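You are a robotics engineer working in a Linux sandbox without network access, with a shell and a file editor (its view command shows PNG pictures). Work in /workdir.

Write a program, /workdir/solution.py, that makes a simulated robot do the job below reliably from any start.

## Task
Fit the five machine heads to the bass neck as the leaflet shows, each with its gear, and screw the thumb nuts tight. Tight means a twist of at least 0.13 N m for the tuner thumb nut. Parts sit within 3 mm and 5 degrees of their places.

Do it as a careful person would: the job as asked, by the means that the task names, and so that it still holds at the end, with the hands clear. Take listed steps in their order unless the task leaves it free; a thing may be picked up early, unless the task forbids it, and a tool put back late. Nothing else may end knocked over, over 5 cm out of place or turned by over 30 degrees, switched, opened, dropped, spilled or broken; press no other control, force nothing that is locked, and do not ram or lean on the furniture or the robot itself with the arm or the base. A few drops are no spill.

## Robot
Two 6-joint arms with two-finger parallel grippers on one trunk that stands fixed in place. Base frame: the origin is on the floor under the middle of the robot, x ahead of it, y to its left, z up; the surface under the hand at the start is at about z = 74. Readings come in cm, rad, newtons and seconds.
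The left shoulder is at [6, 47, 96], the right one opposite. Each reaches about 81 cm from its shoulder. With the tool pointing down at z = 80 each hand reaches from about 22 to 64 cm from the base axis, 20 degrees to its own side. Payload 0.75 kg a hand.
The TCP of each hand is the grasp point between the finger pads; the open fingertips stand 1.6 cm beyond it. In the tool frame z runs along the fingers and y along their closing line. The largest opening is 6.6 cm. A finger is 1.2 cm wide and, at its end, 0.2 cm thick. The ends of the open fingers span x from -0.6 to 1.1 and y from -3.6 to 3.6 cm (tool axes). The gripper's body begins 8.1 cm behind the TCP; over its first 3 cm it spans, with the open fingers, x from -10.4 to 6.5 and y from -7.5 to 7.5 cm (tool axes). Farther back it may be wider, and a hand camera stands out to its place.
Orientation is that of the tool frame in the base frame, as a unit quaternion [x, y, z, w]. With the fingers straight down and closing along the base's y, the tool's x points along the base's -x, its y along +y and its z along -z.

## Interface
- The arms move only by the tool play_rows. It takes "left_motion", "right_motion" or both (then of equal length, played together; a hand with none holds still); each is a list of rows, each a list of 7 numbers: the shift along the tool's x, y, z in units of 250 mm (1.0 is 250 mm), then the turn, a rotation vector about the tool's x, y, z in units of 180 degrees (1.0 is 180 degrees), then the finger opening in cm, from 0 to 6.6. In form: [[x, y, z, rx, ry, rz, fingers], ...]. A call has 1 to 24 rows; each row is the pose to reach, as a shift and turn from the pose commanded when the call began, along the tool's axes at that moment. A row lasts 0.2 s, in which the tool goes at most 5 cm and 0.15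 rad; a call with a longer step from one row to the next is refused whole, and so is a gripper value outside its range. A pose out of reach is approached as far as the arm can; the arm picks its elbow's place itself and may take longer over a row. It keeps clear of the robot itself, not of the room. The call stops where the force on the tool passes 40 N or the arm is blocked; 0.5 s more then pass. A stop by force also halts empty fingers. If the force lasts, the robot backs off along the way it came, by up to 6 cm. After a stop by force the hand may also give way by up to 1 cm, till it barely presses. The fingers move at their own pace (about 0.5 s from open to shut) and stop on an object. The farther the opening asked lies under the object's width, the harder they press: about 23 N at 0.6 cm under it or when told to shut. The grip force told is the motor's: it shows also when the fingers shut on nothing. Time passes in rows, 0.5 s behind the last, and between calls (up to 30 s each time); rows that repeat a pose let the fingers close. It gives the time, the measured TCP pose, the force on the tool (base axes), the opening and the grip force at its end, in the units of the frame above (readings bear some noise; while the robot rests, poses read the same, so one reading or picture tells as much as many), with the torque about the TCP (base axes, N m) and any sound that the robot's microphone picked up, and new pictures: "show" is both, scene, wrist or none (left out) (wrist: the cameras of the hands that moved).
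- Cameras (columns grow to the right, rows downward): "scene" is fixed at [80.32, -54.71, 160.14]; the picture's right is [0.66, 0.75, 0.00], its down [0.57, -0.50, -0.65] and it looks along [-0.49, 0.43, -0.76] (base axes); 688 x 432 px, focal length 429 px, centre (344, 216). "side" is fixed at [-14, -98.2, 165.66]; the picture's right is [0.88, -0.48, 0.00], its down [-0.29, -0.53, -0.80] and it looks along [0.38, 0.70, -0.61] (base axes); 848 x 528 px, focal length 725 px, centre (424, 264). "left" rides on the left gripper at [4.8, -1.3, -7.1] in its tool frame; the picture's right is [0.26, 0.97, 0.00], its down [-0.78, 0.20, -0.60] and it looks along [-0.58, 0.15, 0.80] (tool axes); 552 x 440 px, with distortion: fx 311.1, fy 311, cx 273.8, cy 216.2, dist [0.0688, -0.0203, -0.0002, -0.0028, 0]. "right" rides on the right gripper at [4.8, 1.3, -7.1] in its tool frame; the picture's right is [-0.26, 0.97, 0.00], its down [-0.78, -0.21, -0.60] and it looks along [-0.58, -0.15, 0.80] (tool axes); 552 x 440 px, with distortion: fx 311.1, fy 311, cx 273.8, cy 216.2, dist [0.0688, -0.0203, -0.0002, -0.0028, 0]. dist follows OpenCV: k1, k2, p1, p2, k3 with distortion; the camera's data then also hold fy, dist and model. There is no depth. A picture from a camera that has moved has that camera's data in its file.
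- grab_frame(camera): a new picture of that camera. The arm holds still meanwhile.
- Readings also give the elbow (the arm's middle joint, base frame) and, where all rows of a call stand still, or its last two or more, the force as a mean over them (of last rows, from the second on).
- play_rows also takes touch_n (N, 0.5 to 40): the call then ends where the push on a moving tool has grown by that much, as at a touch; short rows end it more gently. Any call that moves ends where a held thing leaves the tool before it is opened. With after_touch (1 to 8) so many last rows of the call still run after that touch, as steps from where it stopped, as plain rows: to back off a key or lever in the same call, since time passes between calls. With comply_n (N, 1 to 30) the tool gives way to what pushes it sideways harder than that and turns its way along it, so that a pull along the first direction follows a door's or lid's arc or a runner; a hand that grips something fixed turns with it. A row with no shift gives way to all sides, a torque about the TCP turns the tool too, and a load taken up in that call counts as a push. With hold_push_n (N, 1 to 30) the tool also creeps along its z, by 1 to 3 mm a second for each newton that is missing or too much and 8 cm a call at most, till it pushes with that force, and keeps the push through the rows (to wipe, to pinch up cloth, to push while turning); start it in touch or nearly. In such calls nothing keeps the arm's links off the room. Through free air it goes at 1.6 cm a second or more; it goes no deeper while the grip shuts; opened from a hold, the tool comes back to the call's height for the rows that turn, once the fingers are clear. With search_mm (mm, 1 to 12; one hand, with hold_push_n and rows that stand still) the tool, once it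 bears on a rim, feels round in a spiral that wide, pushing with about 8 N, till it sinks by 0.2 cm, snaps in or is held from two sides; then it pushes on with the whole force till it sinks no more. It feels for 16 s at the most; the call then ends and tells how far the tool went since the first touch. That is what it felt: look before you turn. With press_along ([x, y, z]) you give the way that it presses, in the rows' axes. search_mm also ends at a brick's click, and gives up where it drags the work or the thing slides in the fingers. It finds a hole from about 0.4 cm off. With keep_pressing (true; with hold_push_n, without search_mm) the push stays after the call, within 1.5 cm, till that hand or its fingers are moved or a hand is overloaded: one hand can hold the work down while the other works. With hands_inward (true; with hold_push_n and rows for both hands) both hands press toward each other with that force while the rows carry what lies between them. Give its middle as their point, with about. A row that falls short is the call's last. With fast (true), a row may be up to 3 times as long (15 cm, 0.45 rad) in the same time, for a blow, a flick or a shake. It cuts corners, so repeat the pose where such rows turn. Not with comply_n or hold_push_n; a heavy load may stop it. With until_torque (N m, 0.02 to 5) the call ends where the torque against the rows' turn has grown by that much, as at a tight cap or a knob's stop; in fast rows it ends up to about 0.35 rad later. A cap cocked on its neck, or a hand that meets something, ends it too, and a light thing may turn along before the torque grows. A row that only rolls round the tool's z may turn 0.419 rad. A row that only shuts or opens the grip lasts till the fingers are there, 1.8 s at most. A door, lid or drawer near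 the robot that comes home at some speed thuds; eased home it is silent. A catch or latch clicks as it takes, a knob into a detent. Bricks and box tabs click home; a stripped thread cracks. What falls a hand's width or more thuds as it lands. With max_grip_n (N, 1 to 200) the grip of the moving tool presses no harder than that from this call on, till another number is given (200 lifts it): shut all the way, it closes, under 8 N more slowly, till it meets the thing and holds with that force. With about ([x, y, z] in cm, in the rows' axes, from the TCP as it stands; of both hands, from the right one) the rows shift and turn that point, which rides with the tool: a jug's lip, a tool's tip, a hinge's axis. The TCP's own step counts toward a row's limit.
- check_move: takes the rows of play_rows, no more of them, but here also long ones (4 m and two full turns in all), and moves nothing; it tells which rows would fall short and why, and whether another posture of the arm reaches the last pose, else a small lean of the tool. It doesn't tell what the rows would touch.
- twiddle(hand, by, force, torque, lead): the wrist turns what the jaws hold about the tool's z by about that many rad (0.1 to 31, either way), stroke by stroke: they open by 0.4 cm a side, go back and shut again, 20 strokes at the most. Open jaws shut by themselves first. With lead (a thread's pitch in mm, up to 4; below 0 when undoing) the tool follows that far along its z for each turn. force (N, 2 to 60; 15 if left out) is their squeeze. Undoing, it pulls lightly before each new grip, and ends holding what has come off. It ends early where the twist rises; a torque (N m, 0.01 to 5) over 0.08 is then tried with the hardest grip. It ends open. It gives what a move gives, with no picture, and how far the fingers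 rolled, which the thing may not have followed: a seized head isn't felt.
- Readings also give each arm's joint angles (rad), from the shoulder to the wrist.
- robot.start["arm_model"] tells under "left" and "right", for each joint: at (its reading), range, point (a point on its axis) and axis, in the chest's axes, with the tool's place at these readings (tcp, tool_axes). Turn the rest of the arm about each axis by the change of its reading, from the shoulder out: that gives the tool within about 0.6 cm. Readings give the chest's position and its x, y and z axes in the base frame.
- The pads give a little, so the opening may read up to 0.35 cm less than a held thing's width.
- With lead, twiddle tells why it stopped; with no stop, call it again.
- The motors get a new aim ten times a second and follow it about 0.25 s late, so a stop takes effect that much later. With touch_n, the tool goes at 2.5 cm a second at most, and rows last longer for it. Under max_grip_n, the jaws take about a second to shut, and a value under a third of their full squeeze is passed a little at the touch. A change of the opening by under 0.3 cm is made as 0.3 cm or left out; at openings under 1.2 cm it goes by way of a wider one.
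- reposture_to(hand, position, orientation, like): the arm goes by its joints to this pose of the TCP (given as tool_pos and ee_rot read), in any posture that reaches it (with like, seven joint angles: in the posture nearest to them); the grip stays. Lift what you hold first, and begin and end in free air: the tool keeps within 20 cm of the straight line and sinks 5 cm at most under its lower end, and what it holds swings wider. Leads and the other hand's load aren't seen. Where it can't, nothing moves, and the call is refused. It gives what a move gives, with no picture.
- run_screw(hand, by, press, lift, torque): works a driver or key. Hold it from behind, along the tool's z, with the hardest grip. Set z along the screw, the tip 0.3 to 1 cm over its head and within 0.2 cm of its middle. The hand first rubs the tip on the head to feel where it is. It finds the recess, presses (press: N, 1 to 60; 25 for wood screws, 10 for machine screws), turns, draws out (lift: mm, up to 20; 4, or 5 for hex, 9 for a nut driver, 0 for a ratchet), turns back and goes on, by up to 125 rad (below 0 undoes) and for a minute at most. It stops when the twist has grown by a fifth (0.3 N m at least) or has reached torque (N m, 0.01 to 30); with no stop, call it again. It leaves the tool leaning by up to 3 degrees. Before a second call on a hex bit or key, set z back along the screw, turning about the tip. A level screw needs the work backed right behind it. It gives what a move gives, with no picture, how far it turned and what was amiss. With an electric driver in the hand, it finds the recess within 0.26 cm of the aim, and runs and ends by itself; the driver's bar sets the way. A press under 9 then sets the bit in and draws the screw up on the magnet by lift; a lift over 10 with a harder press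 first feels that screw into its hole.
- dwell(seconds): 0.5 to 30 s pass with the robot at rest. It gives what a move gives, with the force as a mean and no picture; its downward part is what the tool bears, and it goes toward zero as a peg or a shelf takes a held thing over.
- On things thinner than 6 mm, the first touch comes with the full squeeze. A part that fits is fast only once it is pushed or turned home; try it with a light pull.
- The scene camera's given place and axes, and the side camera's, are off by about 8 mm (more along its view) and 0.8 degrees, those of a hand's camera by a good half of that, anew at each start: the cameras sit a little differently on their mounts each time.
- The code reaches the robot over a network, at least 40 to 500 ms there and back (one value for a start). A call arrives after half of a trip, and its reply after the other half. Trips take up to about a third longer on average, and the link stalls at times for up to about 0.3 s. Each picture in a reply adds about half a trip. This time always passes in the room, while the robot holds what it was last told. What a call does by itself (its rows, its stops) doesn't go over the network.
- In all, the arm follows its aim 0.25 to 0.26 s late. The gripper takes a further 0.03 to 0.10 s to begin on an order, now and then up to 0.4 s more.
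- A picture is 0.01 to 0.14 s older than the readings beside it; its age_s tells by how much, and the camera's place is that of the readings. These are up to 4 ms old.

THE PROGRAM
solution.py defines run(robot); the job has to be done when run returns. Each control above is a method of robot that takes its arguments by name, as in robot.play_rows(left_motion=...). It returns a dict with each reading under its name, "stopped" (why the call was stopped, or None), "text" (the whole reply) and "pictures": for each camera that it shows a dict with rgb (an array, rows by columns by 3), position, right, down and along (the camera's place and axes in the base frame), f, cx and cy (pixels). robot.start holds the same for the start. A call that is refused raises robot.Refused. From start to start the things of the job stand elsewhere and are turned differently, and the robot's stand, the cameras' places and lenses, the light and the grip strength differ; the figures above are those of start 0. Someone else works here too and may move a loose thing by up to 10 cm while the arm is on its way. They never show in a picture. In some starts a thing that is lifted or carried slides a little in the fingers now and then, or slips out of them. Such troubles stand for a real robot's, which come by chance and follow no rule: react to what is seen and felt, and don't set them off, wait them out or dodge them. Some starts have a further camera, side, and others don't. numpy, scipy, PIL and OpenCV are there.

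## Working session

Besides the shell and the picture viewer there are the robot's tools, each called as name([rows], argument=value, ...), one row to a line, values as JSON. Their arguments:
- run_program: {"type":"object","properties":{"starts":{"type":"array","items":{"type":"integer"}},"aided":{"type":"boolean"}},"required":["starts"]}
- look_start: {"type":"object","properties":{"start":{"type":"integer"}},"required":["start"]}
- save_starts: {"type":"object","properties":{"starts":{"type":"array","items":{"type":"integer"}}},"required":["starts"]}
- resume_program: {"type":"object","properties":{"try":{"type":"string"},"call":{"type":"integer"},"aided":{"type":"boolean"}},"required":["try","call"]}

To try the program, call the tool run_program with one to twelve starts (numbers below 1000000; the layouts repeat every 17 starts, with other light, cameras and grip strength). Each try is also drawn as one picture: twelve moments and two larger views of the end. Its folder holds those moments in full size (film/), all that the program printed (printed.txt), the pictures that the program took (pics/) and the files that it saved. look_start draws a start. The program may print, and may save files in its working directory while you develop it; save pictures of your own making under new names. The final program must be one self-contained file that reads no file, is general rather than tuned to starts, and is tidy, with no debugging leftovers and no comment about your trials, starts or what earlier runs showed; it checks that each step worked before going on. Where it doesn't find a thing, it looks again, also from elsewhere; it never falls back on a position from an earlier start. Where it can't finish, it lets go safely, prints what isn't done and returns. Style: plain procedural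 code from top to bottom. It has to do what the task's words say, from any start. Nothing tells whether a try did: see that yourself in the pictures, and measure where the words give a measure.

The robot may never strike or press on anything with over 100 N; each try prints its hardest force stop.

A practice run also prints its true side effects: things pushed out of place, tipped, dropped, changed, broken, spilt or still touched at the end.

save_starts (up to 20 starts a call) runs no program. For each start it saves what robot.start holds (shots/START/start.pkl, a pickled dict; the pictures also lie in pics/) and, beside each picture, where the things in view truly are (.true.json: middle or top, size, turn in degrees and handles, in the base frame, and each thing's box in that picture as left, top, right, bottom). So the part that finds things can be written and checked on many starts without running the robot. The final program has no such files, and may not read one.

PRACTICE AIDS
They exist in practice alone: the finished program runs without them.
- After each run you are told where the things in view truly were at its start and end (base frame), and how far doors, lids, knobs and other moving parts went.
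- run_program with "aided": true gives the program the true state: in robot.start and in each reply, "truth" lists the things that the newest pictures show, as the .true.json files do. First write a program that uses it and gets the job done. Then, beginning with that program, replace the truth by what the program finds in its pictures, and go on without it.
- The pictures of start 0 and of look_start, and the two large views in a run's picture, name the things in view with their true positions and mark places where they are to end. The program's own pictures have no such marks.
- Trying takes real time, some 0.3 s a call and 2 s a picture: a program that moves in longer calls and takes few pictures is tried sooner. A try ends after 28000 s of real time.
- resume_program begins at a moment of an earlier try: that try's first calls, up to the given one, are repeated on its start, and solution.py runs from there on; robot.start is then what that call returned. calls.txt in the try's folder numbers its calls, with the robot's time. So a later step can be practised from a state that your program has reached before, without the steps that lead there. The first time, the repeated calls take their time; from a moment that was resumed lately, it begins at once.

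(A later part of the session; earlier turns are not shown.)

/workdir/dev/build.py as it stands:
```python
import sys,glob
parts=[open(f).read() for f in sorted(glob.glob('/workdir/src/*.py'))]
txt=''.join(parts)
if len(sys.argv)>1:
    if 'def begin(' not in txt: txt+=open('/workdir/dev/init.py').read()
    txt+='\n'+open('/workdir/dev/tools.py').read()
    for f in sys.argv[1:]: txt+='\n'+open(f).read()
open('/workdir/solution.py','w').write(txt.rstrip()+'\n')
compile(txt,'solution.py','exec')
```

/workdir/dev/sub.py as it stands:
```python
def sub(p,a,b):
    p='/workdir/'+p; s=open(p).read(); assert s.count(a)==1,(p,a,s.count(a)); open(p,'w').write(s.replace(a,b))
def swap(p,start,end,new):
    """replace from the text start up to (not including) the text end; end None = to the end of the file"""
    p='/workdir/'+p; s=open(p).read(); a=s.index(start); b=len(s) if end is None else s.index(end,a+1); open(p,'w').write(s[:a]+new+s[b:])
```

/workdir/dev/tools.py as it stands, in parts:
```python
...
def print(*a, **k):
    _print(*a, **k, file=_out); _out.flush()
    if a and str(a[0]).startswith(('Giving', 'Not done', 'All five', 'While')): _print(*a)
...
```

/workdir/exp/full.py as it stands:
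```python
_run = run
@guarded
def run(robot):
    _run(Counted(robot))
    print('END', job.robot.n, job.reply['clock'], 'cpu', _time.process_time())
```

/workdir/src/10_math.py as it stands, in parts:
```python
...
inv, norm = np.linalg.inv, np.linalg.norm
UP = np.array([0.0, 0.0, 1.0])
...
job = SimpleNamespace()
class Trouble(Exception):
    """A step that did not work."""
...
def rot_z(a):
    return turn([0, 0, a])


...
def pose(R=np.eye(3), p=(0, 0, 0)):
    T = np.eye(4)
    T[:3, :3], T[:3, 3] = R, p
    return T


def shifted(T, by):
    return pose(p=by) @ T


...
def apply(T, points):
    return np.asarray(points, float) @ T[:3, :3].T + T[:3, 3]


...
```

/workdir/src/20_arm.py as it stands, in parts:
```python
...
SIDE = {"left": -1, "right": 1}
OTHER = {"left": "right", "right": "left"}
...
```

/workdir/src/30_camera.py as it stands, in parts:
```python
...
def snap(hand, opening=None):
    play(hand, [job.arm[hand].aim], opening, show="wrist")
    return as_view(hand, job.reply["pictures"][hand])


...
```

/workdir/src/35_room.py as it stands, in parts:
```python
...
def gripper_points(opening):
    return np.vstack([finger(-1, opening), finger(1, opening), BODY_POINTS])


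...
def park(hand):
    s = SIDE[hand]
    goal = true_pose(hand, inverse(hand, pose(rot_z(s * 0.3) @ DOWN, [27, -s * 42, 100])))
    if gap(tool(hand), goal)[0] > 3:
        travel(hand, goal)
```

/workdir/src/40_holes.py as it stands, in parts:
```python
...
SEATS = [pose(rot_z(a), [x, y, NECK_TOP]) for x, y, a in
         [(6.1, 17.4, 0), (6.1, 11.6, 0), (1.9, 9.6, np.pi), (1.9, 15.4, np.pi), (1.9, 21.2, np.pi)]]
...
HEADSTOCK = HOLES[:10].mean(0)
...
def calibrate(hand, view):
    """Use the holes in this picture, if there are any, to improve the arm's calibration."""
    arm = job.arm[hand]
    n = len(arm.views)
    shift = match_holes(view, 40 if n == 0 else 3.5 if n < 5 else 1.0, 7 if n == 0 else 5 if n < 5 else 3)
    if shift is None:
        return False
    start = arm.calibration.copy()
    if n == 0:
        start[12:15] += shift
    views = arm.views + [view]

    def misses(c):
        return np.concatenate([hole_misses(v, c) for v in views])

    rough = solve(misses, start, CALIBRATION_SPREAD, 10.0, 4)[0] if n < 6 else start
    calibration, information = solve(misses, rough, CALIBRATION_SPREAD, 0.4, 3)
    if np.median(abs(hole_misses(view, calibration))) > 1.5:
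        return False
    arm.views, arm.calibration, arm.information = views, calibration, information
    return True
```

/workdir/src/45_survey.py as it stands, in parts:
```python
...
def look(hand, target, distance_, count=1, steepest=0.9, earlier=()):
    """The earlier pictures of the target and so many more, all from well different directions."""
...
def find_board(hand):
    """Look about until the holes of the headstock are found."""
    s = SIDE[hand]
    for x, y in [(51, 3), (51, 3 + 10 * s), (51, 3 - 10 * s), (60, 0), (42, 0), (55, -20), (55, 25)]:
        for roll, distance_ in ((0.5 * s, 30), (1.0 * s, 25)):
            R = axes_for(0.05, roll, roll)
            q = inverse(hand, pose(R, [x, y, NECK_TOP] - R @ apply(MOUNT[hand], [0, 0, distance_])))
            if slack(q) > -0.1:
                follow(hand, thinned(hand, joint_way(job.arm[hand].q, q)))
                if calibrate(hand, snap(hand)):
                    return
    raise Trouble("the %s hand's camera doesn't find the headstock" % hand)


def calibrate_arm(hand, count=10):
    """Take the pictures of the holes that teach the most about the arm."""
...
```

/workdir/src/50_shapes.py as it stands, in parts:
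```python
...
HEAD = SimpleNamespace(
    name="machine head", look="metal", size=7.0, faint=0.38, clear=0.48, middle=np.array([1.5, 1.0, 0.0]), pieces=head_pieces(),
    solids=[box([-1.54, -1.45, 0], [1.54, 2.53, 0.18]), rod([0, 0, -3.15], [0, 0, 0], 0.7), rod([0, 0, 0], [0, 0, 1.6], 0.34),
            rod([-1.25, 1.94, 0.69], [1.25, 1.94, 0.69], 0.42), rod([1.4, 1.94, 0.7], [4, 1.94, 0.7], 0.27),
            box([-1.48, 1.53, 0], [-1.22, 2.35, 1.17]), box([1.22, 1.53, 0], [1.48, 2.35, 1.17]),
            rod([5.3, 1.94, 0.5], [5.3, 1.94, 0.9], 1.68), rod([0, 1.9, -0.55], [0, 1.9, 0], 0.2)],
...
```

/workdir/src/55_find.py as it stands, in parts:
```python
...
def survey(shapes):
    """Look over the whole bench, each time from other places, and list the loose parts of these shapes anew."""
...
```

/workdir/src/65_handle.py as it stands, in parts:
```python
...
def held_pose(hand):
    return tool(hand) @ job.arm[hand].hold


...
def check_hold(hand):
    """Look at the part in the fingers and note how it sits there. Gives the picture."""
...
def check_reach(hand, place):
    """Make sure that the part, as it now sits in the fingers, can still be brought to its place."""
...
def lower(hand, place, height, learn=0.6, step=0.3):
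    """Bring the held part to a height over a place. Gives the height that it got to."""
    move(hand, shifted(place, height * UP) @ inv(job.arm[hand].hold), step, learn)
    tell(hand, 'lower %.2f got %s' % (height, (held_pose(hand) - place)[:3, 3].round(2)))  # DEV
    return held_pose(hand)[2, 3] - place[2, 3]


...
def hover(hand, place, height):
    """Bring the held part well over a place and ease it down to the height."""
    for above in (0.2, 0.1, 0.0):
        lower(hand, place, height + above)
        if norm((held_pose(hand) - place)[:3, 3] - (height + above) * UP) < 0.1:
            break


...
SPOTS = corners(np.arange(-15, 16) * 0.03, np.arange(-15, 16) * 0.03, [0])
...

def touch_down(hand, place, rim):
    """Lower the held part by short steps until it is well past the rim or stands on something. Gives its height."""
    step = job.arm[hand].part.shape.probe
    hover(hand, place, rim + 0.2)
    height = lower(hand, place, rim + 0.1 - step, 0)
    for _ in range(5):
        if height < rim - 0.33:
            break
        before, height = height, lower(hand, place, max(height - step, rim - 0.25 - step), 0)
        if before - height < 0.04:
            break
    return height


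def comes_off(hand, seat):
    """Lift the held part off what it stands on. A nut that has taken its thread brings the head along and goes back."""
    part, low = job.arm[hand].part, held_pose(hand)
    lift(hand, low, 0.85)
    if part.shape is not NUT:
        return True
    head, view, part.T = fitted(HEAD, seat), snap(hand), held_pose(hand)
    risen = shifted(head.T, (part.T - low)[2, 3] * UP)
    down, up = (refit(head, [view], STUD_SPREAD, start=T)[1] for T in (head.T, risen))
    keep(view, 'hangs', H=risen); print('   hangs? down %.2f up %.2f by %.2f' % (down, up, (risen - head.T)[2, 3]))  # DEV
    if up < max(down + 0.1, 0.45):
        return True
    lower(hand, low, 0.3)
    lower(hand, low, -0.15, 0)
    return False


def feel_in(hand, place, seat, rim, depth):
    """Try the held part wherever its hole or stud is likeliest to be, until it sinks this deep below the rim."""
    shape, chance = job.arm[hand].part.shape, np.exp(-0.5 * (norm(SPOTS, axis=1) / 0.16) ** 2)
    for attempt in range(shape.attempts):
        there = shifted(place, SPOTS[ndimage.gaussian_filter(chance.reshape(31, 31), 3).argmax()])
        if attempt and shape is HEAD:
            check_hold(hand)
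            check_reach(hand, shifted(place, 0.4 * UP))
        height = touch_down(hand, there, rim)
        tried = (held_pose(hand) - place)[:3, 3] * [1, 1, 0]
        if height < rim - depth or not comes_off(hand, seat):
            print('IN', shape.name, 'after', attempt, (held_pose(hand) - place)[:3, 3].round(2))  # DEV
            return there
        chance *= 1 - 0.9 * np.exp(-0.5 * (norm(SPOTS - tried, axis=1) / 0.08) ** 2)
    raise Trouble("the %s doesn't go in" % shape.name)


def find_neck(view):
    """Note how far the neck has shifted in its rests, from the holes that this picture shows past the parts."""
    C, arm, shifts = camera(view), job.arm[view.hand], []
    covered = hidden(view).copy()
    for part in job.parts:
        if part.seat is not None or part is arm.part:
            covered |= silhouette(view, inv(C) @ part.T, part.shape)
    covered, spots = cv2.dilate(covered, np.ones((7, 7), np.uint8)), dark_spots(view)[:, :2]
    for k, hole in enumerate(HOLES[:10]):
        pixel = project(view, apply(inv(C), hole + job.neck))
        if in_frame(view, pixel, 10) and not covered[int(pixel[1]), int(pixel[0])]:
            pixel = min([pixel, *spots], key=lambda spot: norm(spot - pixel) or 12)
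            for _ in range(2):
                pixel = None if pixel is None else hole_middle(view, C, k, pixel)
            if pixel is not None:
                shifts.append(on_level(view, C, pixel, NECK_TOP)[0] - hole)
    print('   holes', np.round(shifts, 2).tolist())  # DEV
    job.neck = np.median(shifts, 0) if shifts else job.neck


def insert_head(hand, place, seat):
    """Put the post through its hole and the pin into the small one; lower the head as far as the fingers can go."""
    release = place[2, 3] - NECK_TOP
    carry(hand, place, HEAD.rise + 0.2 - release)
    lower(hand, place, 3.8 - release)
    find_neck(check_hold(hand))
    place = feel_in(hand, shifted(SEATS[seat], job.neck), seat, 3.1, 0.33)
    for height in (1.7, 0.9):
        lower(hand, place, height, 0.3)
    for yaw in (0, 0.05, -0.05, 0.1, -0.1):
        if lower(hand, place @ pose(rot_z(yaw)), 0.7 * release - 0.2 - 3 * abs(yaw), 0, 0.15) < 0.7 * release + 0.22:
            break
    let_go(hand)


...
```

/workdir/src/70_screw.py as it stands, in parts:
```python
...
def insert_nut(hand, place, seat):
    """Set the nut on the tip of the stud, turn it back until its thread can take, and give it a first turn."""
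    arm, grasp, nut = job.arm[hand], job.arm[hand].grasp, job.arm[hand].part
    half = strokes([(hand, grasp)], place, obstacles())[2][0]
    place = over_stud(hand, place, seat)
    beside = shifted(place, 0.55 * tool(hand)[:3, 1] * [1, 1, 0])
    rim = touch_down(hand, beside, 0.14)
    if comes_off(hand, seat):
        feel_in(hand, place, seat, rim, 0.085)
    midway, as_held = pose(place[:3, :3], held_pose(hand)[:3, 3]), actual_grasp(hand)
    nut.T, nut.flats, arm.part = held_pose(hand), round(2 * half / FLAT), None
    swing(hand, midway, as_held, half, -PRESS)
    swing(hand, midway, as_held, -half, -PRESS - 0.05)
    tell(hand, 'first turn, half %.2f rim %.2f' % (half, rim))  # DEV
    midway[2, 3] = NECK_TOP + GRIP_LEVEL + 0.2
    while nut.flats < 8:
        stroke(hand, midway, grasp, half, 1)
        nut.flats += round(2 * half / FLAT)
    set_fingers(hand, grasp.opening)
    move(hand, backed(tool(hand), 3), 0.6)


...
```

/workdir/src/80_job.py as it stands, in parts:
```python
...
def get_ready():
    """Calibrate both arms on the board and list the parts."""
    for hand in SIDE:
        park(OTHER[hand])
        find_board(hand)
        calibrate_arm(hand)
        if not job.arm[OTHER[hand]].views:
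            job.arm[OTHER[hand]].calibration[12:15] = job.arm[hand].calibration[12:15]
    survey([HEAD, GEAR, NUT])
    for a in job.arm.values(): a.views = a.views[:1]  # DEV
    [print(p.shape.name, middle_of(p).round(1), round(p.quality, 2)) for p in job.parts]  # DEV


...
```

```bash
cd /workdir && ls runs | tail -8; for r in runs/043_*; do echo == $r; grep -nE "^(PLAN|SEAT|IN|Trying)" $r/out.txt | grep -vE "gear" | cut -c1-150; done
```

```text
042_start6
042_start7
042_start8
042_start9
043_start11
043_start13
043_start3
043_start4
== runs/043_start11
19:PLAN 75 t183 machine head 0 left plate -20.0 [-14.1  22.1  77.6] tilt 57.0 [-8.7 20.4 77.5] 1.86 q 0.88
28:PLAN 100 t243 machine head 0 right plate 41.0 [-8.6 20.3 77.6] tilt 58.0 [ 6.1 17.4 79.6] 0.81 q 0.87
52:IN machine head after 1 [ 0.01 -0.06  2.51]
60:SEAT machine head 0 [ 0.12 -0.07  0.04] [1.1 0.1 0.7] q 0.87
61:PLAN 154 t368 machine head 1 left plate 35.0 [ 6.2 36.1 77.6] tilt 58.0 [-12.8  14.5  77.5] 1.55 q 0.81
70:PLAN 178 t426 machine head 1 right plate 28.0 [-12.6  14.5  77.7] tilt 57.0 [ 6.1 11.6 79.6] 0.45 q 0.85
84:IN machine head after 0 [ 0.05 -0.1   2.62]
88:SEAT machine head 1 [ 0.13 -0.03  0.05] [1.  0.7 0.8] q 0.86
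89:PLAN 215 t510 machine head 2 left stud 41.0 [-12.6  29.8  77.6] tilt 57.0 [ 1.9  9.6 79.2] 2.24 q 0.88
116:IN machine head after 2 [0.   0.01 2.73]
120:SEAT machine head 2 [0.01 0.01 0.06] [-0.5 -0.3 -0. ] q 0.86
121:Trying again: no machine head lies where one was seen
122:PLAN 269 t631 machine head 3 left stud 28.0 [-0.6 52.8 77.4] tilt 60.0 [ 1.9 15.4 79.2] 2.07 q 0.83
135:IN machine head after 0 [-0.09  0.06  2.7 ]
139:SEAT machine head 3 [0.01 0.01 0.05] [-0.6 -0.7 -0.1] q 0.92
140:PLAN 302 t708 machine head 4 left plate 35.0 [11.7 54.1 76.8] tilt 38.0 [ 1.9 21.2 79.6] 1.29 q 0.78
159:IN machine head after 1 [0.   0.01 2.68]
163:SEAT machine head 4 [-0.01  0.01  0.07] [-0.8 -0.7 -0. ] q 0.86
== runs/043_start13
== runs/043_start3
18:PLAN 82 t174 machine head 0 right plate 41.0 [-10.6  10.1  77.6] tilt 57.0 [ 6.1 17.4 79.6] 0.62 q 0.88
32:IN machine head after 0 [ 0.01 -0.01  2.62]
36:SEAT machine head 0 [ 0.05 -0.02  0.01] [ 0.2 -0.1  0. ] q 0.89
37:PLAN 119 t253 machine head 1 left stud 28.0 [11.9 34.6 78.8] tilt 0.0 [-12.2  14.4  77.5] 3.03 q 0.90
46:PLAN 146 t319 machine head 1 right plate 20.0 [-12.2  14.4  77.6] tilt 57.0 [ 6.1 11.6 79.6] 0.38 q 0.92
53:Trying again: the right hand was stopped: stopped in row 16 (right hand): the held thing left the tool; the commanded pose is now the measured one
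54:PLAN 172 t375 machine head 1 right plate 35.0 [-4.1 13.5 77.5] tilt 60.0 [ 6.1 11.6 79.6] 0.64 q 0.87
69:IN machine head after 0 [0.04 0.02 2.65]
73:SEAT machine head 1 [ 0.09 -0.03  0.  ] [ 0.3 -0.3 -0.2] q 0.90
74:PLAN 210 t448 machine head 2 left stud 20.0 [11.9 41.8 78.9] tilt 0.0 [-7.7 27.  77.5] 2.98 q 0.87
83:PLAN 234 t496 machine head 2 right plate 0.0 [-7.7 26.8 77.5] tilt 58.0 [ 1.9  9.6 79.6] 0.39 q 0.92
111:IN machine head after 2 [-0.06 -0.06  2.52]
115:SEAT machine head 2 [-0.09 -0.    0.05] [-0.2 -0.3  0.2] q 0.91
116:PLAN 286 t593 machine head 3 left plate 46.0 [14.3 55.2 76.9] tilt 45.0 [ 1.9 15.4 79.6] 1.38 q 0.69
137:IN machine head after 1 [-0.04  0.07  2.58]
141:SEAT machine head 3 [-0.01  0.07 -0.02] [-0.3 -0.1  0.4] q 0.90
142:PLAN 327 t665 machine head 4 left plate 35.0 [-11.2  59.9  76.4] tilt 57.0 [ 1.9 21.2 79.6] 0.53 q 0.73
156:IN machine head after 0 [0.   0.02 2.75]
164:SEAT machine head 4 [-0.06  0.11  0.6 ] [ 0.9  3.3 -4.2] q 0.90
165:SEAT machine head 4 [-0.07  0.11  0.54] [ 2.3  3.3 -4. ] q 0.90
166:SEAT machine head 4 [-0.07  0.11  0.53] [ 2.4  3.2 -4. ] q 0.91
167:Trying again: the machine head doesn't sit right
168:PLAN 376 t783 machine head 4 right stud and worm 28.0 [ 1.8 21.3 79.8] tilt 5.0 [ 1.9 21.2 79.2] 0.26 q 0.87
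186:IN machine head after 1 [ 0.   -0.    2.26]
190:SEAT machine head 4 [-0.02  0.08  0.05] [-0.3 -0.4  0. ] q 0.90
== runs/043_start4
17:PLAN 77 t202 machine head 0 left stud and worm -20.0 [ 6.5 40.1 78.5] tilt 2.0 [ 6.1 17.4 79.2] 1.09 q 0.87
24:Trying again: the left hand was stopped: stopped in row 3 (left hand): the held thing left the tool; the commanded pose is now the measured one
25:PLAN 102 t265 machine head 0 left stud 50.0 [ 6.  40.7 78.5] tilt 4.0 [ 6.1 17.4 79.2] 2.59 q 0.87
49:IN machine head after 1 [-0.08  0.28  2.64]
57:SEAT machine head 0 [0.13 0.04 0.02] [ 0.3  0.2 -1.1] q 0.89
58:Trying again: no machine head lies where one was seen
59:Trying again: no machine head lies where one was seen
60:PLAN 165 t430 machine head 1 left plate -46.0 [-17.   19.5  77.7] tilt 59.0 [-8.7 14.4 77.5] 3.48 q 0.85
69:PLAN 192 t508 machine head 1 right stud 41.0 [-8.6 14.5 77.8] tilt 57.0 [ 6.1 11.6 79.2] 2.27 q 0.87
83:IN machine head after 0 [ 0.02 -0.07  2.65]
87:SEAT machine head 1 [ 0.05 -0.    0.03] [ 0.5  0.2 -0.1] q 0.89
88:PLAN 228 t595 machine head 2 left plate -28.0 [-16.8  36.8  77.6] tilt 59.0 [ 2.   9.6 79.6] 0.76 q 0.78
169:IN machine head after 9 [-0.12  0.09  2.42]
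177:SEAT machine head 2 [-0.07  0.14  0.58] [ 3.5  0.1 -5.9] q 0.88
178:SEAT machine head 2 [-0.08  0.13  0.58] [ 3.7  0.1 -6. ] q 0.88
179:SEAT machine head 2 [-0.08  0.12  0.58] [ 4.2  0.2 -6. ] q 0.88
180:Trying again: the machine head doesn't sit right
181:PLAN 345 t848 machine head 2 left stud and worm 28.0 [ 1.9  9.7 79.8] tilt 4.0 [ 2.   9.6 79.2] 0.27 q 0.87
196:IN machine head after 0 [-0.01  0.03  2.72]
200:SEAT machine head 2 [-0.02  0.03  0.09] [ 0.6 -0.4  0.1] q 0.92
201:PLAN 380 t921 machine head 3 left plate 28.0 [-13.8  47.4  77.6] tilt 56.0 [ 2.  15.4 79.6] 0.53 q 0.87
214:IN machine head after 0 [-0.04  0.13  2.75]
222:SEAT machine head 3 [-0.04  0.02  0.07] [-1.8 -1.8 -2.2] q 0.86
223:PLAN 419 t1020 machine head 4 left stud and worm 0.0 [10.3 54.  76.9] tilt 30.0 [ 2.  21.1 79.2] 0.24 q 0.88
266:IN machine head after 4 [-0.18  0.02  2.71]
270:SEAT machine head 4 [-0.09  0.02  0.03] [-0.3 -0.6 -0.1] q 0.88
```

```bash
cd /workdir && sed -n 142,166p runs/043_start3/out.txt | cut -c1-170; echo; sed -n 88,179p runs/043_start4/out.txt | cut -c1-150
```

```text
PLAN 327 t665 machine head 4 left plate 35.0 [-11.2  59.9  76.4] tilt 57.0 [ 1.9 21.2 79.6] 0.53 q 0.73
   last look q 0.74 [ 0.03 -0.06 -0.03] 0.7
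   last look q 0.72 [-0.02 -0.06 -0.02] 0.4
334 t686 l at part at [-11.1   60.19  77.65] F [2.4 0.4 3. ] M [-0.02  0.16 -0.01] w 4.20 g 0 miss [ 0.   -0.01 -0.1 ] [-0.1 -0.1 -0.1] 
335 t687 l shut at [-11.1   60.18  77.64] F [0.  0.8 4.6] M [0.11 0.   0.07] w 3.02 g 33 miss [-0.01 -0.02 -0.11] [-0.2 -0.2 -0.3] 
   hold n 350 share 0.85 like 0.98 w 3.02 [ 0.01 -0.    0.02] [ 0.2 -0.1  0.4]
   hold n 351 share 0.89 like 0.95 w 3.02 [ 0.   -0.01  0.11] [-0.   0.1  0.5]
341 t702 l lower 3.40 got [0.21 0.24 3.27] at [ 2.12 22.31 83.78] F [ 5.3 -4.2 -4.7] M [ 0.07 -0.05  0.08] w 3.02 g 33 
   hold n 352 share 0.89 like 0.95 w 3.02 [ 0.   -0.01  0.11] [-0.1  0.1  0.5]
   holes []
343 t704 l lower 3.50 got [0.31 0.02 3.77] at [ 2.23 22.11 83.87] F [ 12.2 -10.3  -2. ] M [0.18 0.05 0.02] w 3.02 g 33 
344 t706 l lower 3.40 got [0.05 0.19 3.12] at [ 1.96 22.27 83.22] F [ 18.4 -13.6  -3.8] M [0.14 0.09 0.03] w 3.02 g 33 
345 t707 l lower 3.30 got [-0.02  0.07  2.91] at [ 1.9  22.15 83.01] F [-9.1  8.1  0.9] M [ 0.15 -0.02 -0.14] w 3.02 g 33 
346 t708 l lower 2.90 got [0.   0.02 2.75] at [ 1.92 22.1  82.85] F [ 17.7 -13.6  -4.9] M [0.04 0.24 0.03] w 3.02 g 33 
IN machine head after 0 [0.   0.02 2.75]
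347 t709 l lower 1.70 got [-0.06  0.02  1.72] at [ 1.86 22.11 81.82] F [-2.1  2.5  3.3] M [0.14 0.08 0.  ] w 3.02 g 33 
348 t711 l lower 0.90 got [ 0.01 -0.    0.9 ] at [ 1.93 22.08 81.  ] F [ 1.9 -1.7  2.1] M [0.18 0.12 0.  ] w 3.02 g 33 
349 t713 l lower 0.08 got [0.02 0.01 0.57] at [ 1.94 22.1  80.67] F [-2.9  4.9  7.2] M [ 0.29  0.09 -0.04] w 3.02 g 33 
350 t715 l lower -0.07 got [0.03 0.02 0.54] at [ 1.9  22.11 80.64] F [13.3 -9.2 -1.2] M [ 0.26  0.01 -0.25] w 3.02 g 33 
351 t719 l lower -0.07 got [0.03 0.05 0.55] at [ 1.99 22.14 80.64] F [-18.2  14.8   7.1] M [-0.07 -0.03  0.17] w 3.02 g 33 
352 t724 l lower -0.22 got [-0.04 -0.02  0.56] at [ 1.79 22.07 80.65] F [ 9.3 -6.  -0.1] M [ 0.08  0.11 -0.29] w 3.02 g 33 
354 t730 l lower -0.22 got [0.06 0.03 0.55] at [ 2.07 22.12 80.64] F [-17.8  16.7   9.6] M [-0.03  0.07  0.17] w 3.02 g 33 
SEAT machine head 4 [-0.06  0.11  0.6 ] [ 0.9  3.3 -4.2] q 0.90
SEAT machine head 4 [-0.07  0.11  0.54] [ 2.3  3.3 -4. ] q 0.90
SEAT machine head 4 [-0.07  0.11  0.53] [ 2.4  3.2 -4. ] q 0.91

PLAN 228 t595 machine head 2 left plate -28.0 [-16.8  36.8  77.6] tilt 59.0 [ 2.   9.6 79.6] 0.76 q 0.78
   last look q 0.88 [ 0.07 -0.    0.09] 0.5
   last look q 0.88 [-0.03  0.   -0.01] 0.2
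236 t616 l at part at [-17.27  37.8   78.68] F [-4.3  4.   4.6] M [0.   0.03 0.01] w 4.22 g 0 miss [ 0.07 -0.06  0.04] [0.  0.  0.2] 
237 t617 l shut at [-17.2   37.62  78.69] F [-3.5  1.7  0.4] M [-0.06 -0.07 -0.05] w 3.01 g 32 miss [ 0.14 -0.24  0.05] [-0.5 -0.4 -0.4] 
   hold n 179 share 0.84 like 0.87 w 3.01 [ 0.   -0.09 -0.15] [ 0.2 -0.1  0.1]
   hold n 186 share 0.60 like 0.69 w 3.01 [ 0.02 -0.16 -0.05] [-4.6  0.1 -0.1]
244 t641 l lower 3.40 got [0.02 0.14 2.9 ] at [ 2.08 10.11 83.86] F [ 13.6 -10.4  -2.6] M [0.23 0.2  0.  ] w 3.01 g 32 
   hold n 188 share 0.61 like 0.69 w 3.01 [ 0.03 -0.2  -0.03] [-5.3  0.2  0.2]
   holes []
246 t645 l lower 3.50 got [-0.03 -0.14  3.4 ] at [ 2.03  9.83 83.93] F [ 12.9 -10.3  -2.8] M [ 0.11  0.07 -0.02] w 3.01 g 32 
247 t647 l lower 3.40 got [-0.03 -0.11  3.37] at [ 2.03  9.86 83.9 ] F [ 14.3 -11.8  -2.7] M [0.1  0.06 0.  ] w 3.01 g 32 
248 t648 l lower 3.30 got [-0.03 -0.1   3.37] at [ 2.03  9.87 83.9 ] F [ 13.8 -10.8  -2.3] M [0.11 0.11 0.04] w 3.01 g 32 
249 t650 l lower 2.90 got [ 0.1  -0.12  3.38] at [ 2.16  9.86 83.9 ] F [ 5.5 -3.8 10.1] M [ 0.2   0.12 -0.06] w 3.01 g 32 
250 t651 l lower 3.08 got [ 0.11 -0.14  3.4 ] at [ 2.17  9.84 83.93] F [-11.    8.4   4.8] M [-0.13 -0.16 -0.03] w 3.01 g 32 
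251 t653 l lift 0.85 got [-0.07  0.15  0.16] at [ 2.1   9.98 84.09] F [ 3.  -2.1 -5.7] M [-0.1  -0.12 -0.01] w 3.01 g 32 
252 t655 l lift 0.85 got [-0.2   0.21  0.86] at [ 1.97 10.04 84.79] F [ 8.8 -5.8 -4.7] M [-0.08 -0.09 -0.03] w 3.01 g 32 
   hold n 186 share 0.59 like 0.69 w 3.01 [ 0.02 -0.19 -0.04] [-5.   0.2  0.1]
254 t660 l lower 3.50 got [-0.09  0.2   3.28] at [ 1.93 10.2  83.82] F [-12.5  12.    3.7] M [ 0.09  0.16 -0.1 ] w 3.01 g 32 
255 t661 l lower 3.40 got [0.02 0.23 3.27] at [ 2.05 10.23 83.81] F [-14.5  13.3   4.7] M [ 0.18 -0.14  0.  ] w 3.01 g 32 
256 t662 l lower 3.30 got [0.03 0.23 3.27] at [ 2.06 10.23 83.81] F [ 7.8 -4.5 -1.4] M [ 0.27  0.19 -0.07] w 3.01 g 32 
257 t664 l lower 2.90 got [ 0.11 -0.09  3.35] at [ 2.13  9.93 83.88] F [-0.4  2.7  8.3] M [ 0.29  0.32 -0.09] w 3.01 g 32 
258 t666 l lower 3.05 got [ 0.12 -0.14  3.35] at [ 2.14  9.88 83.88] F [1.5 1.1 6.4] M [ 0.2   0.4  -0.05] w 3.01 g 32 
259 t668 l lift 0.85 got [-0.12 -0.07  0.48] at [ 2.02  9.8  84.36] F [ 2.7 -1.7 -6.9] M [-0.11 -0.08 -0.02] w 3.01 g 32 
260 t669 l lift 0.85 got [-0.15 -0.09  0.78] at [ 1.99  9.78 84.66] F [ 0.8 -0.2 -6.4] M [-0.07 -0.09 -0.05] w 3.01 g 32 
   hold n 187 share 0.58 like 0.61 w 3.01 [-0.01 -0.13 -0.07] [-10.9  -1.8  -0.6]
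262 t674 l lower 3.50 got [ 0.01 -0.05  3.3 ] at [ 1.94 10.18 83.8 ] F [ 14.7 -10.1  -4.8] M [ 0.11  0.08 -0.05] w 3.01 g 32 
263 t675 l lower 3.40 got [-0.09  0.06  3.27] at [ 1.84 10.29 83.78] F [-0.6 -0.1 -7. ] M [-0.07 -0.15  0.01] w 3.01 g 32 
264 t677 l lower 3.30 got [ 0.17 -0.11  3.36] at [ 2.1  10.12 83.86] F [-13.2   7.8   1.2] M [ 0.04 -0.2  -0.06] w 3.01 g 32 
265 t678 l lower 2.90 got [ 0.27 -0.22  3.37] at [ 2.2  10.03 83.87] F [ 4.3 -4.   6.8] M [ 0.14  0.15 -0.08] w 3.01 g 32 
266 t680 l lower 3.07 got [0.09 0.03 3.33] at [ 2.02 10.27 83.83] F [13.5 -8.8 -5.8] M [-0.07 -0.07 -0.07] w 3.01 g 32 
267 t681 l lower 3.03 got [0.02 0.08 3.24] at [ 1.95 10.31 83.74] F [-11.6   8.7   2.6] M [-0.05 -0.09 -0.01] w 3.01 g 32 
268 t683 l lower 2.94 got [0.02 0.07 3.22] at [ 1.96 10.3  83.73] F [-11.7   9.5   4.8] M [0.05 0.   0.14] w 3.01 g 32 
269 t685 l lift 0.85 got [-0.02  0.01  0.89] at [ 1.94 10.32 84.61] F [ 6.4 -4.8 -6.3] M [-0.07 -0.08  0.  ] w 3.01 g 32 
   hold n 186 share 0.60 like 0.60 w 3.01 [-0.01 -0.12 -0.07] [-11.   -1.8  -0.5]
271 t689 l lower 3.50 got [0.07 0.11 3.44] at [ 1.94 10.27 83.94] F [-7.7  6.5  2.4] M [ 0.05  0.06 -0.07] w 3.01 g 32 
272 t690 l lower 3.40 got [0.04 0.08 3.28] at [ 1.91 10.23 83.79] F [-12.4   9.9   2.9] M [ 0.08 -0.01  0.13] w 3.01 g 31 
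273 t692 l lower 3.30 got [0.09 0.05 3.31] at [ 1.96 10.21 83.82] F [0.7 1.  5.2] M [ 0.26  0.16 -0.07] w 3.01 g 32 
274 t694 l lower 2.90 got [ 0.14 -0.01  3.3 ] at [ 2.01 10.16 83.8 ] F [ 3.4 -0.4  6.7] M [ 0.23  0.21 -0.11] w 3.01 g 32 
275 t695 l lower 3.00 got [0.1  0.05 3.24] at [ 1.97 10.21 83.75] F [-11.4   9.3   3.5] M [-0.04 -0.12  0.04] w 3.01 g 32 
276 t697 l lower 2.94 got [0.1  0.01 3.26] at [ 1.97 10.17 83.77] F [-0.4  4.4  5.1] M [ 0.32  0.21 -0.1 ] w 3.01 g 32 
277 t698 l lift 0.85 got [-0.15 -0.16  0.92] at [ 1.82 10.01 84.68] F [ 4.1 -2.3 -7.2] M [-0.09 -0.09  0.01] w 3.01 g 32 
   hold n 175 share 0.54 like 0.58 w 3.01 [ 0.   -0.13 -0.07] [-13.5  -1.7   0.3]
279 t703 l lower 3.50 got [-0.34 -0.21  3.59] at [ 1.49 10.   84.07] F [ 0.9 -1.5  2.4] M [ 0.09  0.03 -0.05] w 3.01 g 32 
280 t705 l lower 3.40 got [-0.24  0.02  3.37] at [ 1.6  10.22 83.86] F [-12.6   7.8   1.6] M [-0.08 -0.08  0.05] w 3.01 g 32 
281 t706 l lower 3.30 got [ 0.08 -0.02  3.32] at [ 1.92 10.18 83.8 ] F [-12.    7.6   1.8] M [-0.05 -0.06  0.01] w 3.01 g 32 
282 t708 l lower 2.90 got [ 0.22 -0.07  3.34] at [ 2.06 10.14 83.82] F [-2.3  0.7  5.1] M [ 0.1   0.13 -0.06] w 3.01 g 32 
283 t709 l lower 3.04 got [ 0.25 -0.08  3.34] at [ 2.09 10.13 83.82] F [-0.3  1.7  4.6] M [ 0.    0.01 -0.06] w 3.01 g 32 
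284 t711 l lift 0.85 got [ 0.03 -0.1   0.76] at [ 2.13 10.04 84.58] F [ 3.4 -1.6 -7. ] M [-0.06 -0.03 -0.04] w 3.01 g 32 
   hold n 172 share 0.55 like 0.58 w 3.01 [ 0.01 -0.01 -0.15] [-13.6  -1.    1.5]
286 t715 l lower 3.50 got [0.22 0.01 3.53] at [ 2.09 10.35 84.06] F [-3.3  2.3  1.3] M [0.08 0.06 0.  ] w 3.01 g 32 
287 t717 l lower 3.40 got [0.02 0.14 3.21] at [ 1.9  10.47 83.75] F [ 3.2 -1.2  1.1] M [ 0.04  0.05 -0.12] w 3.01 g 32 
288 t718 l lower 3.30 got [0.11 0.07 3.3 ] at [ 1.98 10.41 83.84] F [14.3 -8.5 -5.4] M [ 0.1   0.07 -0.05] w 3.01 g 32 
289 t720 l lower 2.90 got [0.05 0.05 3.13] at [ 1.92 10.4  83.66] F [2.5 0.2 5.2] M [ 0.22  0.12 -0.06] w 3.01 g 32 
290 t721 l lower 2.83 got [0.12 0.07 3.11] at [ 1.99 10.42 83.64] F [-5.6  4.6  2.2] M [ 0.03  0.12 -0.07] w 3.01 g 32 
291 t723 l lift 0.85 got [-0.01 -0.02  0.99] at [ 1.97 10.4  84.63] F [ 5.7 -4.6 -6.7] M [-0.08 -0.08  0.02] w 3.01 g 32 
   hold n 172 share 0.53 like 0.58 w 3.01 [ 0.   -0.06 -0.12] [-13.6  -1.7   1. ]
293 t727 l lower 3.50 got [0.05 0.08 3.68] at [ 1.87 10.33 84.19] F [0.2 1.2 2.1] M [-0.03  0.05 -0.15] w 3.01 g 32 
294 t729 l lower 3.40 got [0.07 0.04 3.35] at [ 1.9  10.29 83.86] F [-11.9   9.7   1.6] M [-0.06 -0.09  0.03] w 3.01 g 32 
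295 t730 l lower 2.90 got [ 0.16 -0.02  3.28] at [ 1.98 10.24 83.79] F [ 5.3 -2.   6.8] M [ 0.24  0.17 -0.12] w 3.01 g 32 
296 t732 l lower 2.98 got [ 0.16 -0.02  3.29] at [ 1.98 10.24 83.79] F [ 3.7 -1.1  6. ] M [ 0.17  0.18 -0.03] w 3.01 g 32 
297 t734 l lift 0.85 got [-0.03 -0.06  0.69] at [ 1.95 10.19 84.47] F [ 2.8 -0.5 -6.1] M [-0.08 -0.08  0.01] w 3.01 g 32 
   hold n 172 share 0.52 like 0.57 w 3.01 [ 0.01 -0.07 -0.11] [-13.7  -1.6   1. ]
299 t738 l lower 3.50 got [ 0.05 -0.1   3.43] at [ 1.86 10.2  83.94] F [ 0.7 -0.9  2.3] M [ 0.05 -0.02  0.07] w 3.01 g 32 
300 t739 l lower 3.40 got [-0.11 -0.06  3.32] at [ 1.71 10.24 83.82] F [-1.2 -0.4  2.5] M [ 0.07 -0.1   0.12] w 3.01 g 32 
301 t740 l lower 3.30 got [ 0.01 -0.07  3.34] at [ 1.83 10.23 83.84] F [-8.1  5.6  2.1] M [ 0.12  0.04 -0.05] w 3.01 g 32 
302 t742 l lower 2.90 got [ 0.11 -0.09  3.28] at [ 1.92 10.22 83.78] F [ 5.5 -2.9  5. ] M [ 0.12  0.15 -0.05] w 3.01 g 32 
303 t744 l lower 2.98 got [ 0.12 -0.1   3.28] at [ 1.93 10.21 83.78] F [-1.1 -0.8  2.1] M [0.02 0.01 0.09] w 3.01 g 32 
304 t745 l lift 0.85 got [ 0.09 -0.06  1.22] at [ 2.01 10.17 85.  ] F [ 9.4 -7.1 -5.7] M [-0.06 -0.09  0.06] w 3.01 g 32 
   hold n 172 share 0.56 like 0.58 w 3.01 [ 0.   -0.05 -0.12] [-13.5  -1.6   0.9]
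306 t750 l lower 3.50 got [-0.19 -0.03  3.59] at [ 1.99 10.4  84.1 ] F [-11.    7.2   2. ] M [0.   0.01 0.02] w 3.01 g 32 
307 t751 l lower 3.40 got [ 0.01 -0.04  3.33] at [ 2.19 10.39 83.84] F [-12.8   7.8   1.7] M [-0.02 -0.05  0.08] w 3.01 g 32 
308 t753 l lower 2.90 got [ 0.16 -0.12  3.35] at [ 2.33 10.32 83.85] F [ 4.2 -2.7  4.9] M [0.08 0.06 0.09] w 3.01 g 32 
309 t755 l lower 3.05 got [ 0.15 -0.11  3.36] at [ 2.31 10.33 83.87] F [-7.3  6.2  1.6] M [-0.12 -0.14  0.04] w 3.01 g 32 
310 t756 l lift 0.85 got [-0.01  0.09  0.94] at [ 2.3  10.42 84.81] F [ 4.2 -1.6 -6.5] M [-0.07 -0.12  0.03] w 3.01 g 32 
   hold n 177 share 0.55 like 0.56 w 3.01 [ 0.   -0.05 -0.14] [-15.5  -1.2   1. ]
312 t760 l lower 3.50 got [-0.06  0.09  3.5 ] at [ 1.73 10.51 84.02] F [ 2.9 -1.8  3.1] M [ 0.08  0.03 -0.04] w 3.01 g 32 
313 t762 l lower 3.40 got [-0.13  0.01  3.43] at [ 1.67 10.44 83.94] F [-10.9   6.2   1.4] M [ 0.05 -0.03  0.13] w 3.01 g 32 
314 t763 l lower 3.30 got [0.04 0.   3.31] at [ 1.83 10.43 83.82] F [-9.   4.7  2.4] M [ 0.07  0.01 -0.12] w 3.01 g 32 
315 t765 l lower 2.90 got [0.14 0.04 2.95] at [ 1.94 10.47 83.46] F [-12.1   7.3   1.2] M [-0.06 -0.03  0.09] w 3.01 g 32 
316 t767 l lower 2.65 got [0.09 0.03 2.42] at [ 1.88 10.46 82.93] F [-3.7  3.1  1.4] M [ 0.09 -0.05  0.07] w 3.01 g 32 
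IN machine head after 9 [-0.12  0.09  2.42]
317 t768 l lower 1.70 got [0.11 0.   1.71] at [ 1.9  10.43 82.23] F [-9.8  6.7  2.6] M [ 0.13  0.1  -0.02] w 3.01 g 32 
318 t770 l lower 0.90 got [ 0.07 -0.01  0.92] at [ 1.87 10.42 81.43] F [-3.5  2.7  2.8] M [ 0.06  0.06 -0.01] w 3.01 g 32 
319 t773 l lower 0.08 got [ 0.11 -0.06  0.63] at [ 1.91 10.38 81.13] F [-12.6   8.1   5.8] M [0.14 0.08 0.08] w 3.01 g 32 
320 t775 l lower -0.07 got [ 0.17 -0.04  0.61] at [ 1.94 10.4  81.12] F [ 7.8 -4.  -2.3] M [ 0.    0.17 -0.18] w 3.01 g 31 
321 t779 l lower -0.07 got [ 0.18 -0.05  0.61] at [ 2.02 10.39 81.12] F [-12.1   9.2   7.8] M [0.2  0.08 0.15] w 3.01 g 32 
322 t784 l lower -0.22 got [ 0.19 -0.06  0.59] at [ 1.92 10.38 81.1 ] F [ 6.1 -1.5  0. ] M [-0.01  0.25 -0.23] w 3.01 g 32 
324 t792 l lower -0.22 got [ 0.21 -0.07  0.6 ] at [ 2.09 10.37 81.11] F [-14.8   9.7   9.1] M [0.14 0.11 0.18] w 3.01 g 32 
SEAT machine head 2 [-0.07  0.14  0.58] [ 3.5  0.1 -5.9] q 0.88
SEAT machine head 2 [-0.08  0.13  0.58] [ 3.7  0.1 -6. ] q 0.88
SEAT machine head 2 [-0.08  0.12  0.58] [ 4.2  0.2 -6. ] q 0.88
```

```bash
cd /workdir && cat dev/show.py; python3 dev/show.py 043_start4 hold 6 0.5 2>&1 | tail -3
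```

```text
exec(open('/workdir/dev/lib.py').read())
run=sys.argv[1]; tags=sys.argv[2].split(','); cols=int(sys.argv[3]); sc=float(sys.argv[4]); pad=int(sys.argv[5]) if len(sys.argv)>5 else 0
L=load(run)
SH={'metal':HEAD,'brass':GEAR,'black':NUT}; ims=[];lab=[]
for e in L:
    if 'view' not in e: continue
    if tags!=['all'] and e['tag'] not in tags and str(e['n']) not in tags: continue
    v=e['view']; sh=SH[e.get('shape','metal')]
    if 'H' in e or 'held' in e:
        M=inv(e['C'])@e['H'] if 'H' in e else inv(mount(v.hand))@e['held']
        ims.append(draw(v,M,sh,sc,pad,full=not pad))
    else: ims.append(cv2.resize(v.rgb,None,fx=sc if not pad else 0.6,fy=sc if not pad else 0.6))
    lab.append('%d %s'%(e['n'],e['tag']))
sheet(ims,'v/a.png',cols,labels=lab)
```

```bash
cd /workdir && python3 dev/show.py 043_start4 239,243,245,261,278,311 3 1.2 2>&1 | tail -3
```

```text
(no output)
```

View /workdir/v/a.png

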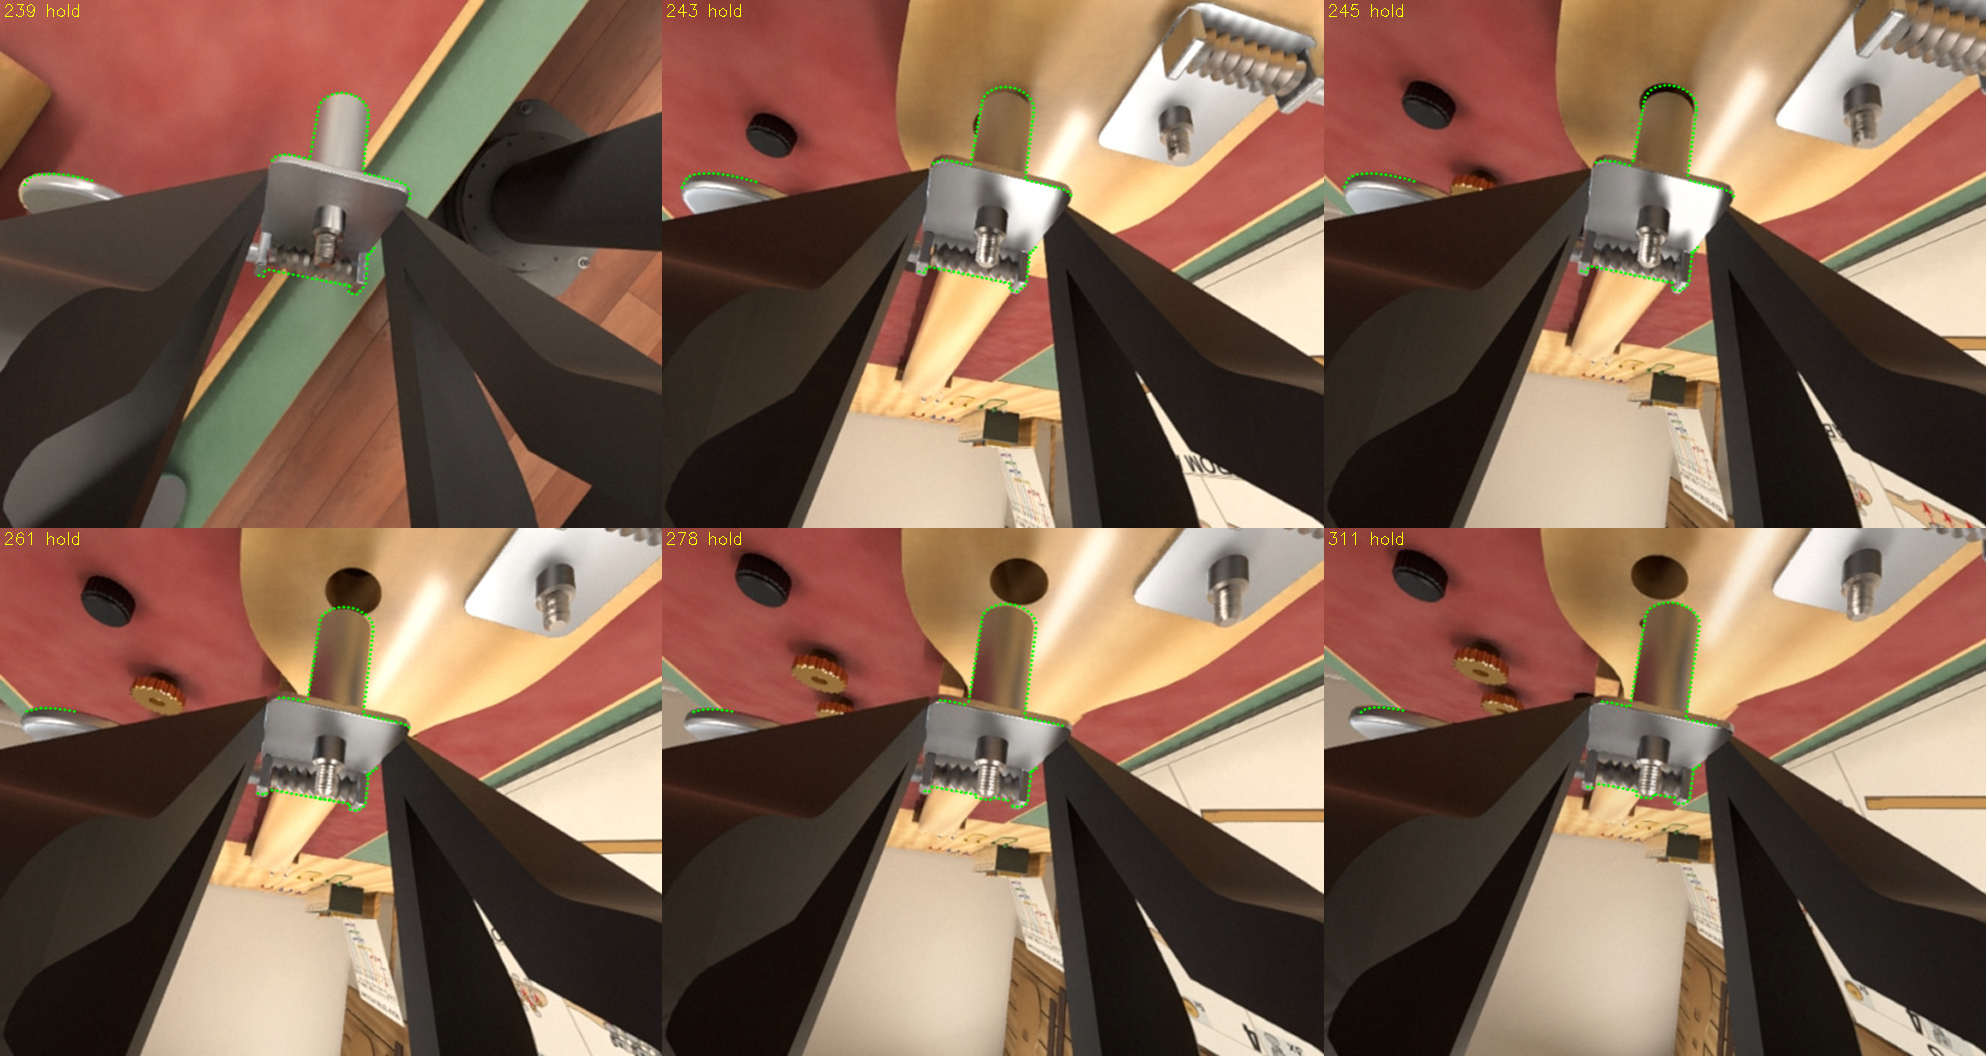

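```bash
cd /workdir && cp -r src old/src7 && cat dev/sub.py && python3 - <<'EOF'
exec(open('/workdir/dev/sub.py').read())
sub('src/45_survey.py','''    """Look about until the holes of the headstock are found."""
    s = SIDE[hand]
''','''    """Look about until the holes of the headstock are found, first where the other hand has seen them."""
    s, views = SIDE[hand], []
    for _ in range(4 if job.arm[OTHER[hand]].views else 0):
        job.arm[hand].calibration[12:15] = job.arm[OTHER[hand]].calibration[12:15]
        views = look(hand, HEADSTOCK, 25, 1, 0.7, views)
        if calibrate(hand, views[-1]):
            return True
''')
sub('src/45_survey.py','''                if calibrate(hand, snap(hand)):
                    return
    raise Trouble("the %s hand's camera doesn't find the headstock" % hand)
''','''                if calibrate(hand, snap(hand)):
                    return True
    return False
''')
sub('src/80_job.py','''    for hand in SIDE:
        park(OTHER[hand])
        find_board(hand)
        calibrate_arm(hand)
        if not job.arm[OTHER[hand]].views:
            job.arm[OTHER[hand]].calibration[12:15] = job.arm[hand].calibration[12:15]
    survey(''','''    for hand in 2 * list(SIDE):
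        if not job.arm[hand].views:
            park(OTHER[hand])
            if find_board(hand):
                calibrate_arm(hand)
    if not all(arm.views for arm in job.arm.values()):
        raise Trouble("the cameras don't find the headstock")
    survey(''')
sub('src/65_handle.py','''    for yaw in (0, 0.05, -0.05, 0.1, -0.1):
        if lower(hand, place @ pose(rot_z(yaw)), 0.7 * release - 0.2 - 3 * abs(yaw), 0, 0.15) < 0.7 * release + 0.22:
            break
''','''    floor = max(-apply(inv(job.arm[hand].hold), gripper_points(job.arm[hand].width))[:, 2].min(), 0)
    for yaw in (0, 0.05, -0.05, 0.1, -0.1, 0):
        if lower(hand, place @ pose(rot_z(yaw)), floor - 0.2 - 3 * abs(yaw), 0, 0.15) < floor + 0.22:
            break
''')
swap('src/65_handle.py','def touch_down(','def comes_off(','''def touch_down(hand, place, rim, top):
    """Lower the held part from over the top by short steps, until it is well past the rim or stands on something."""
    step = job.arm[hand].part.shape.probe
    hover(hand, place, top + 0.2)
    height = lower(hand, place, top + 0.1 - step, 0)
    for _ in range(6):
        if height < rim - 0.33:
            break
        before, height = height, lower(hand, place, max(height - step, rim - 0.25 - step), 0)
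        if before - height < 0.04:
            break
    return height


''')
swap('src/65_handle.py','def feel_in(','def find_neck(','''def feel_in(hand, place, seat, rim, depth):
    """Try the held part wherever its hole or stud is likeliest to be, until it sinks this deep below the rim."""
    shape, misses, top = job.arm[hand].part.shape, [], rim
    for attempt in range(shape.attempts):
        if shape is HEAD:
            find_neck(check_hold(hand))
            place = shifted(SEATS[seat], job.neck)
            check_reach(hand, shifted(place, 0.4 * UP))
        chance = np.exp(-0.5 * (norm(SPOTS, axis=1) / 0.16) ** 2)
        for miss in misses:
            chance *= 1 - 0.9 * np.exp(-0.5 * (norm((place[:3, 3] + SPOTS - miss)[:, :2], axis=1) / 0.08) ** 2)
        there = shifted(place, SPOTS[ndimage.gaussian_filter(chance.reshape(31, 31), 3).argmax()])
        height = touch_down(hand, there, rim, top)
        misses.append(held_pose(hand)[:3, 3])
        if height < rim - depth or not comes_off(hand, seat):
            print('IN', shape.name, 'after', attempt, (held_pose(hand) - place)[:3, 3].round(2))  # DEV
            return there
        top = np.clip(height, rim, rim + 0.3)
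    raise Trouble("the %s doesn't go in" % shape.name)


''')
sub('src/65_handle.py','''    find_neck(check_hold(hand))
    place = feel_in(hand, shifted(SEATS[seat], job.neck), seat, 3.1, 0.33)
''','''    place = feel_in(hand, place, seat, 3.1, 0.33)
''')
sub('src/70_screw.py','touch_down(hand, beside, 0.14)','touch_down(hand, beside, 0.14, 0.14)')
EOF
grep -n "def obstacles" -A4 src/35_room.py
```

```text
def sub(p,a,b):
    p='/workdir/'+p; s=open(p).read(); assert s.count(a)==1,(p,a,s.count(a)); open(p,'w').write(s.replace(a,b))
def swap(p,start,end,new):
    """replace from the text start up to (not including) the text end; end None = to the end of the file"""
    p='/workdir/'+p; s=open(p).read(); a=s.index(start); b=len(s) if end is None else s.index(end,a+1); open(p,'w').write(s[:a]+new+s[b:])
127:def obstacles(but=None):
128-    board = np.mean([arm.calibration[12:15] for arm in job.arm.values()], 0)
129-    return FURNITURE + placed(pose(p=-board), STAND) + part_solids(but)
130-
131-
```

```bash
cd /workdir && python3 - <<'EOF'
exec(open('/workdir/dev/sub.py').read())
sub('src/45_survey.py','''        job.arm[hand].calibration[12:15] = job.arm[OTHER[hand]].calibration[12:15]
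''','')
sub('src/40_holes.py','''    arm.views, arm.calibration, arm.information = views, calibration, information
''','''    arm.views, arm.calibration, arm.information = views, calibration, information
    if not job.arm[OTHER[hand]].views:
        job.arm[OTHER[hand]].calibration[12:15] = calibration[12:15]
''')
EOF
python3 dev/build.py exp/full.py && python3 -m pyflakes solution.py 2>/dev/null | head
```

```text
(no output)
```

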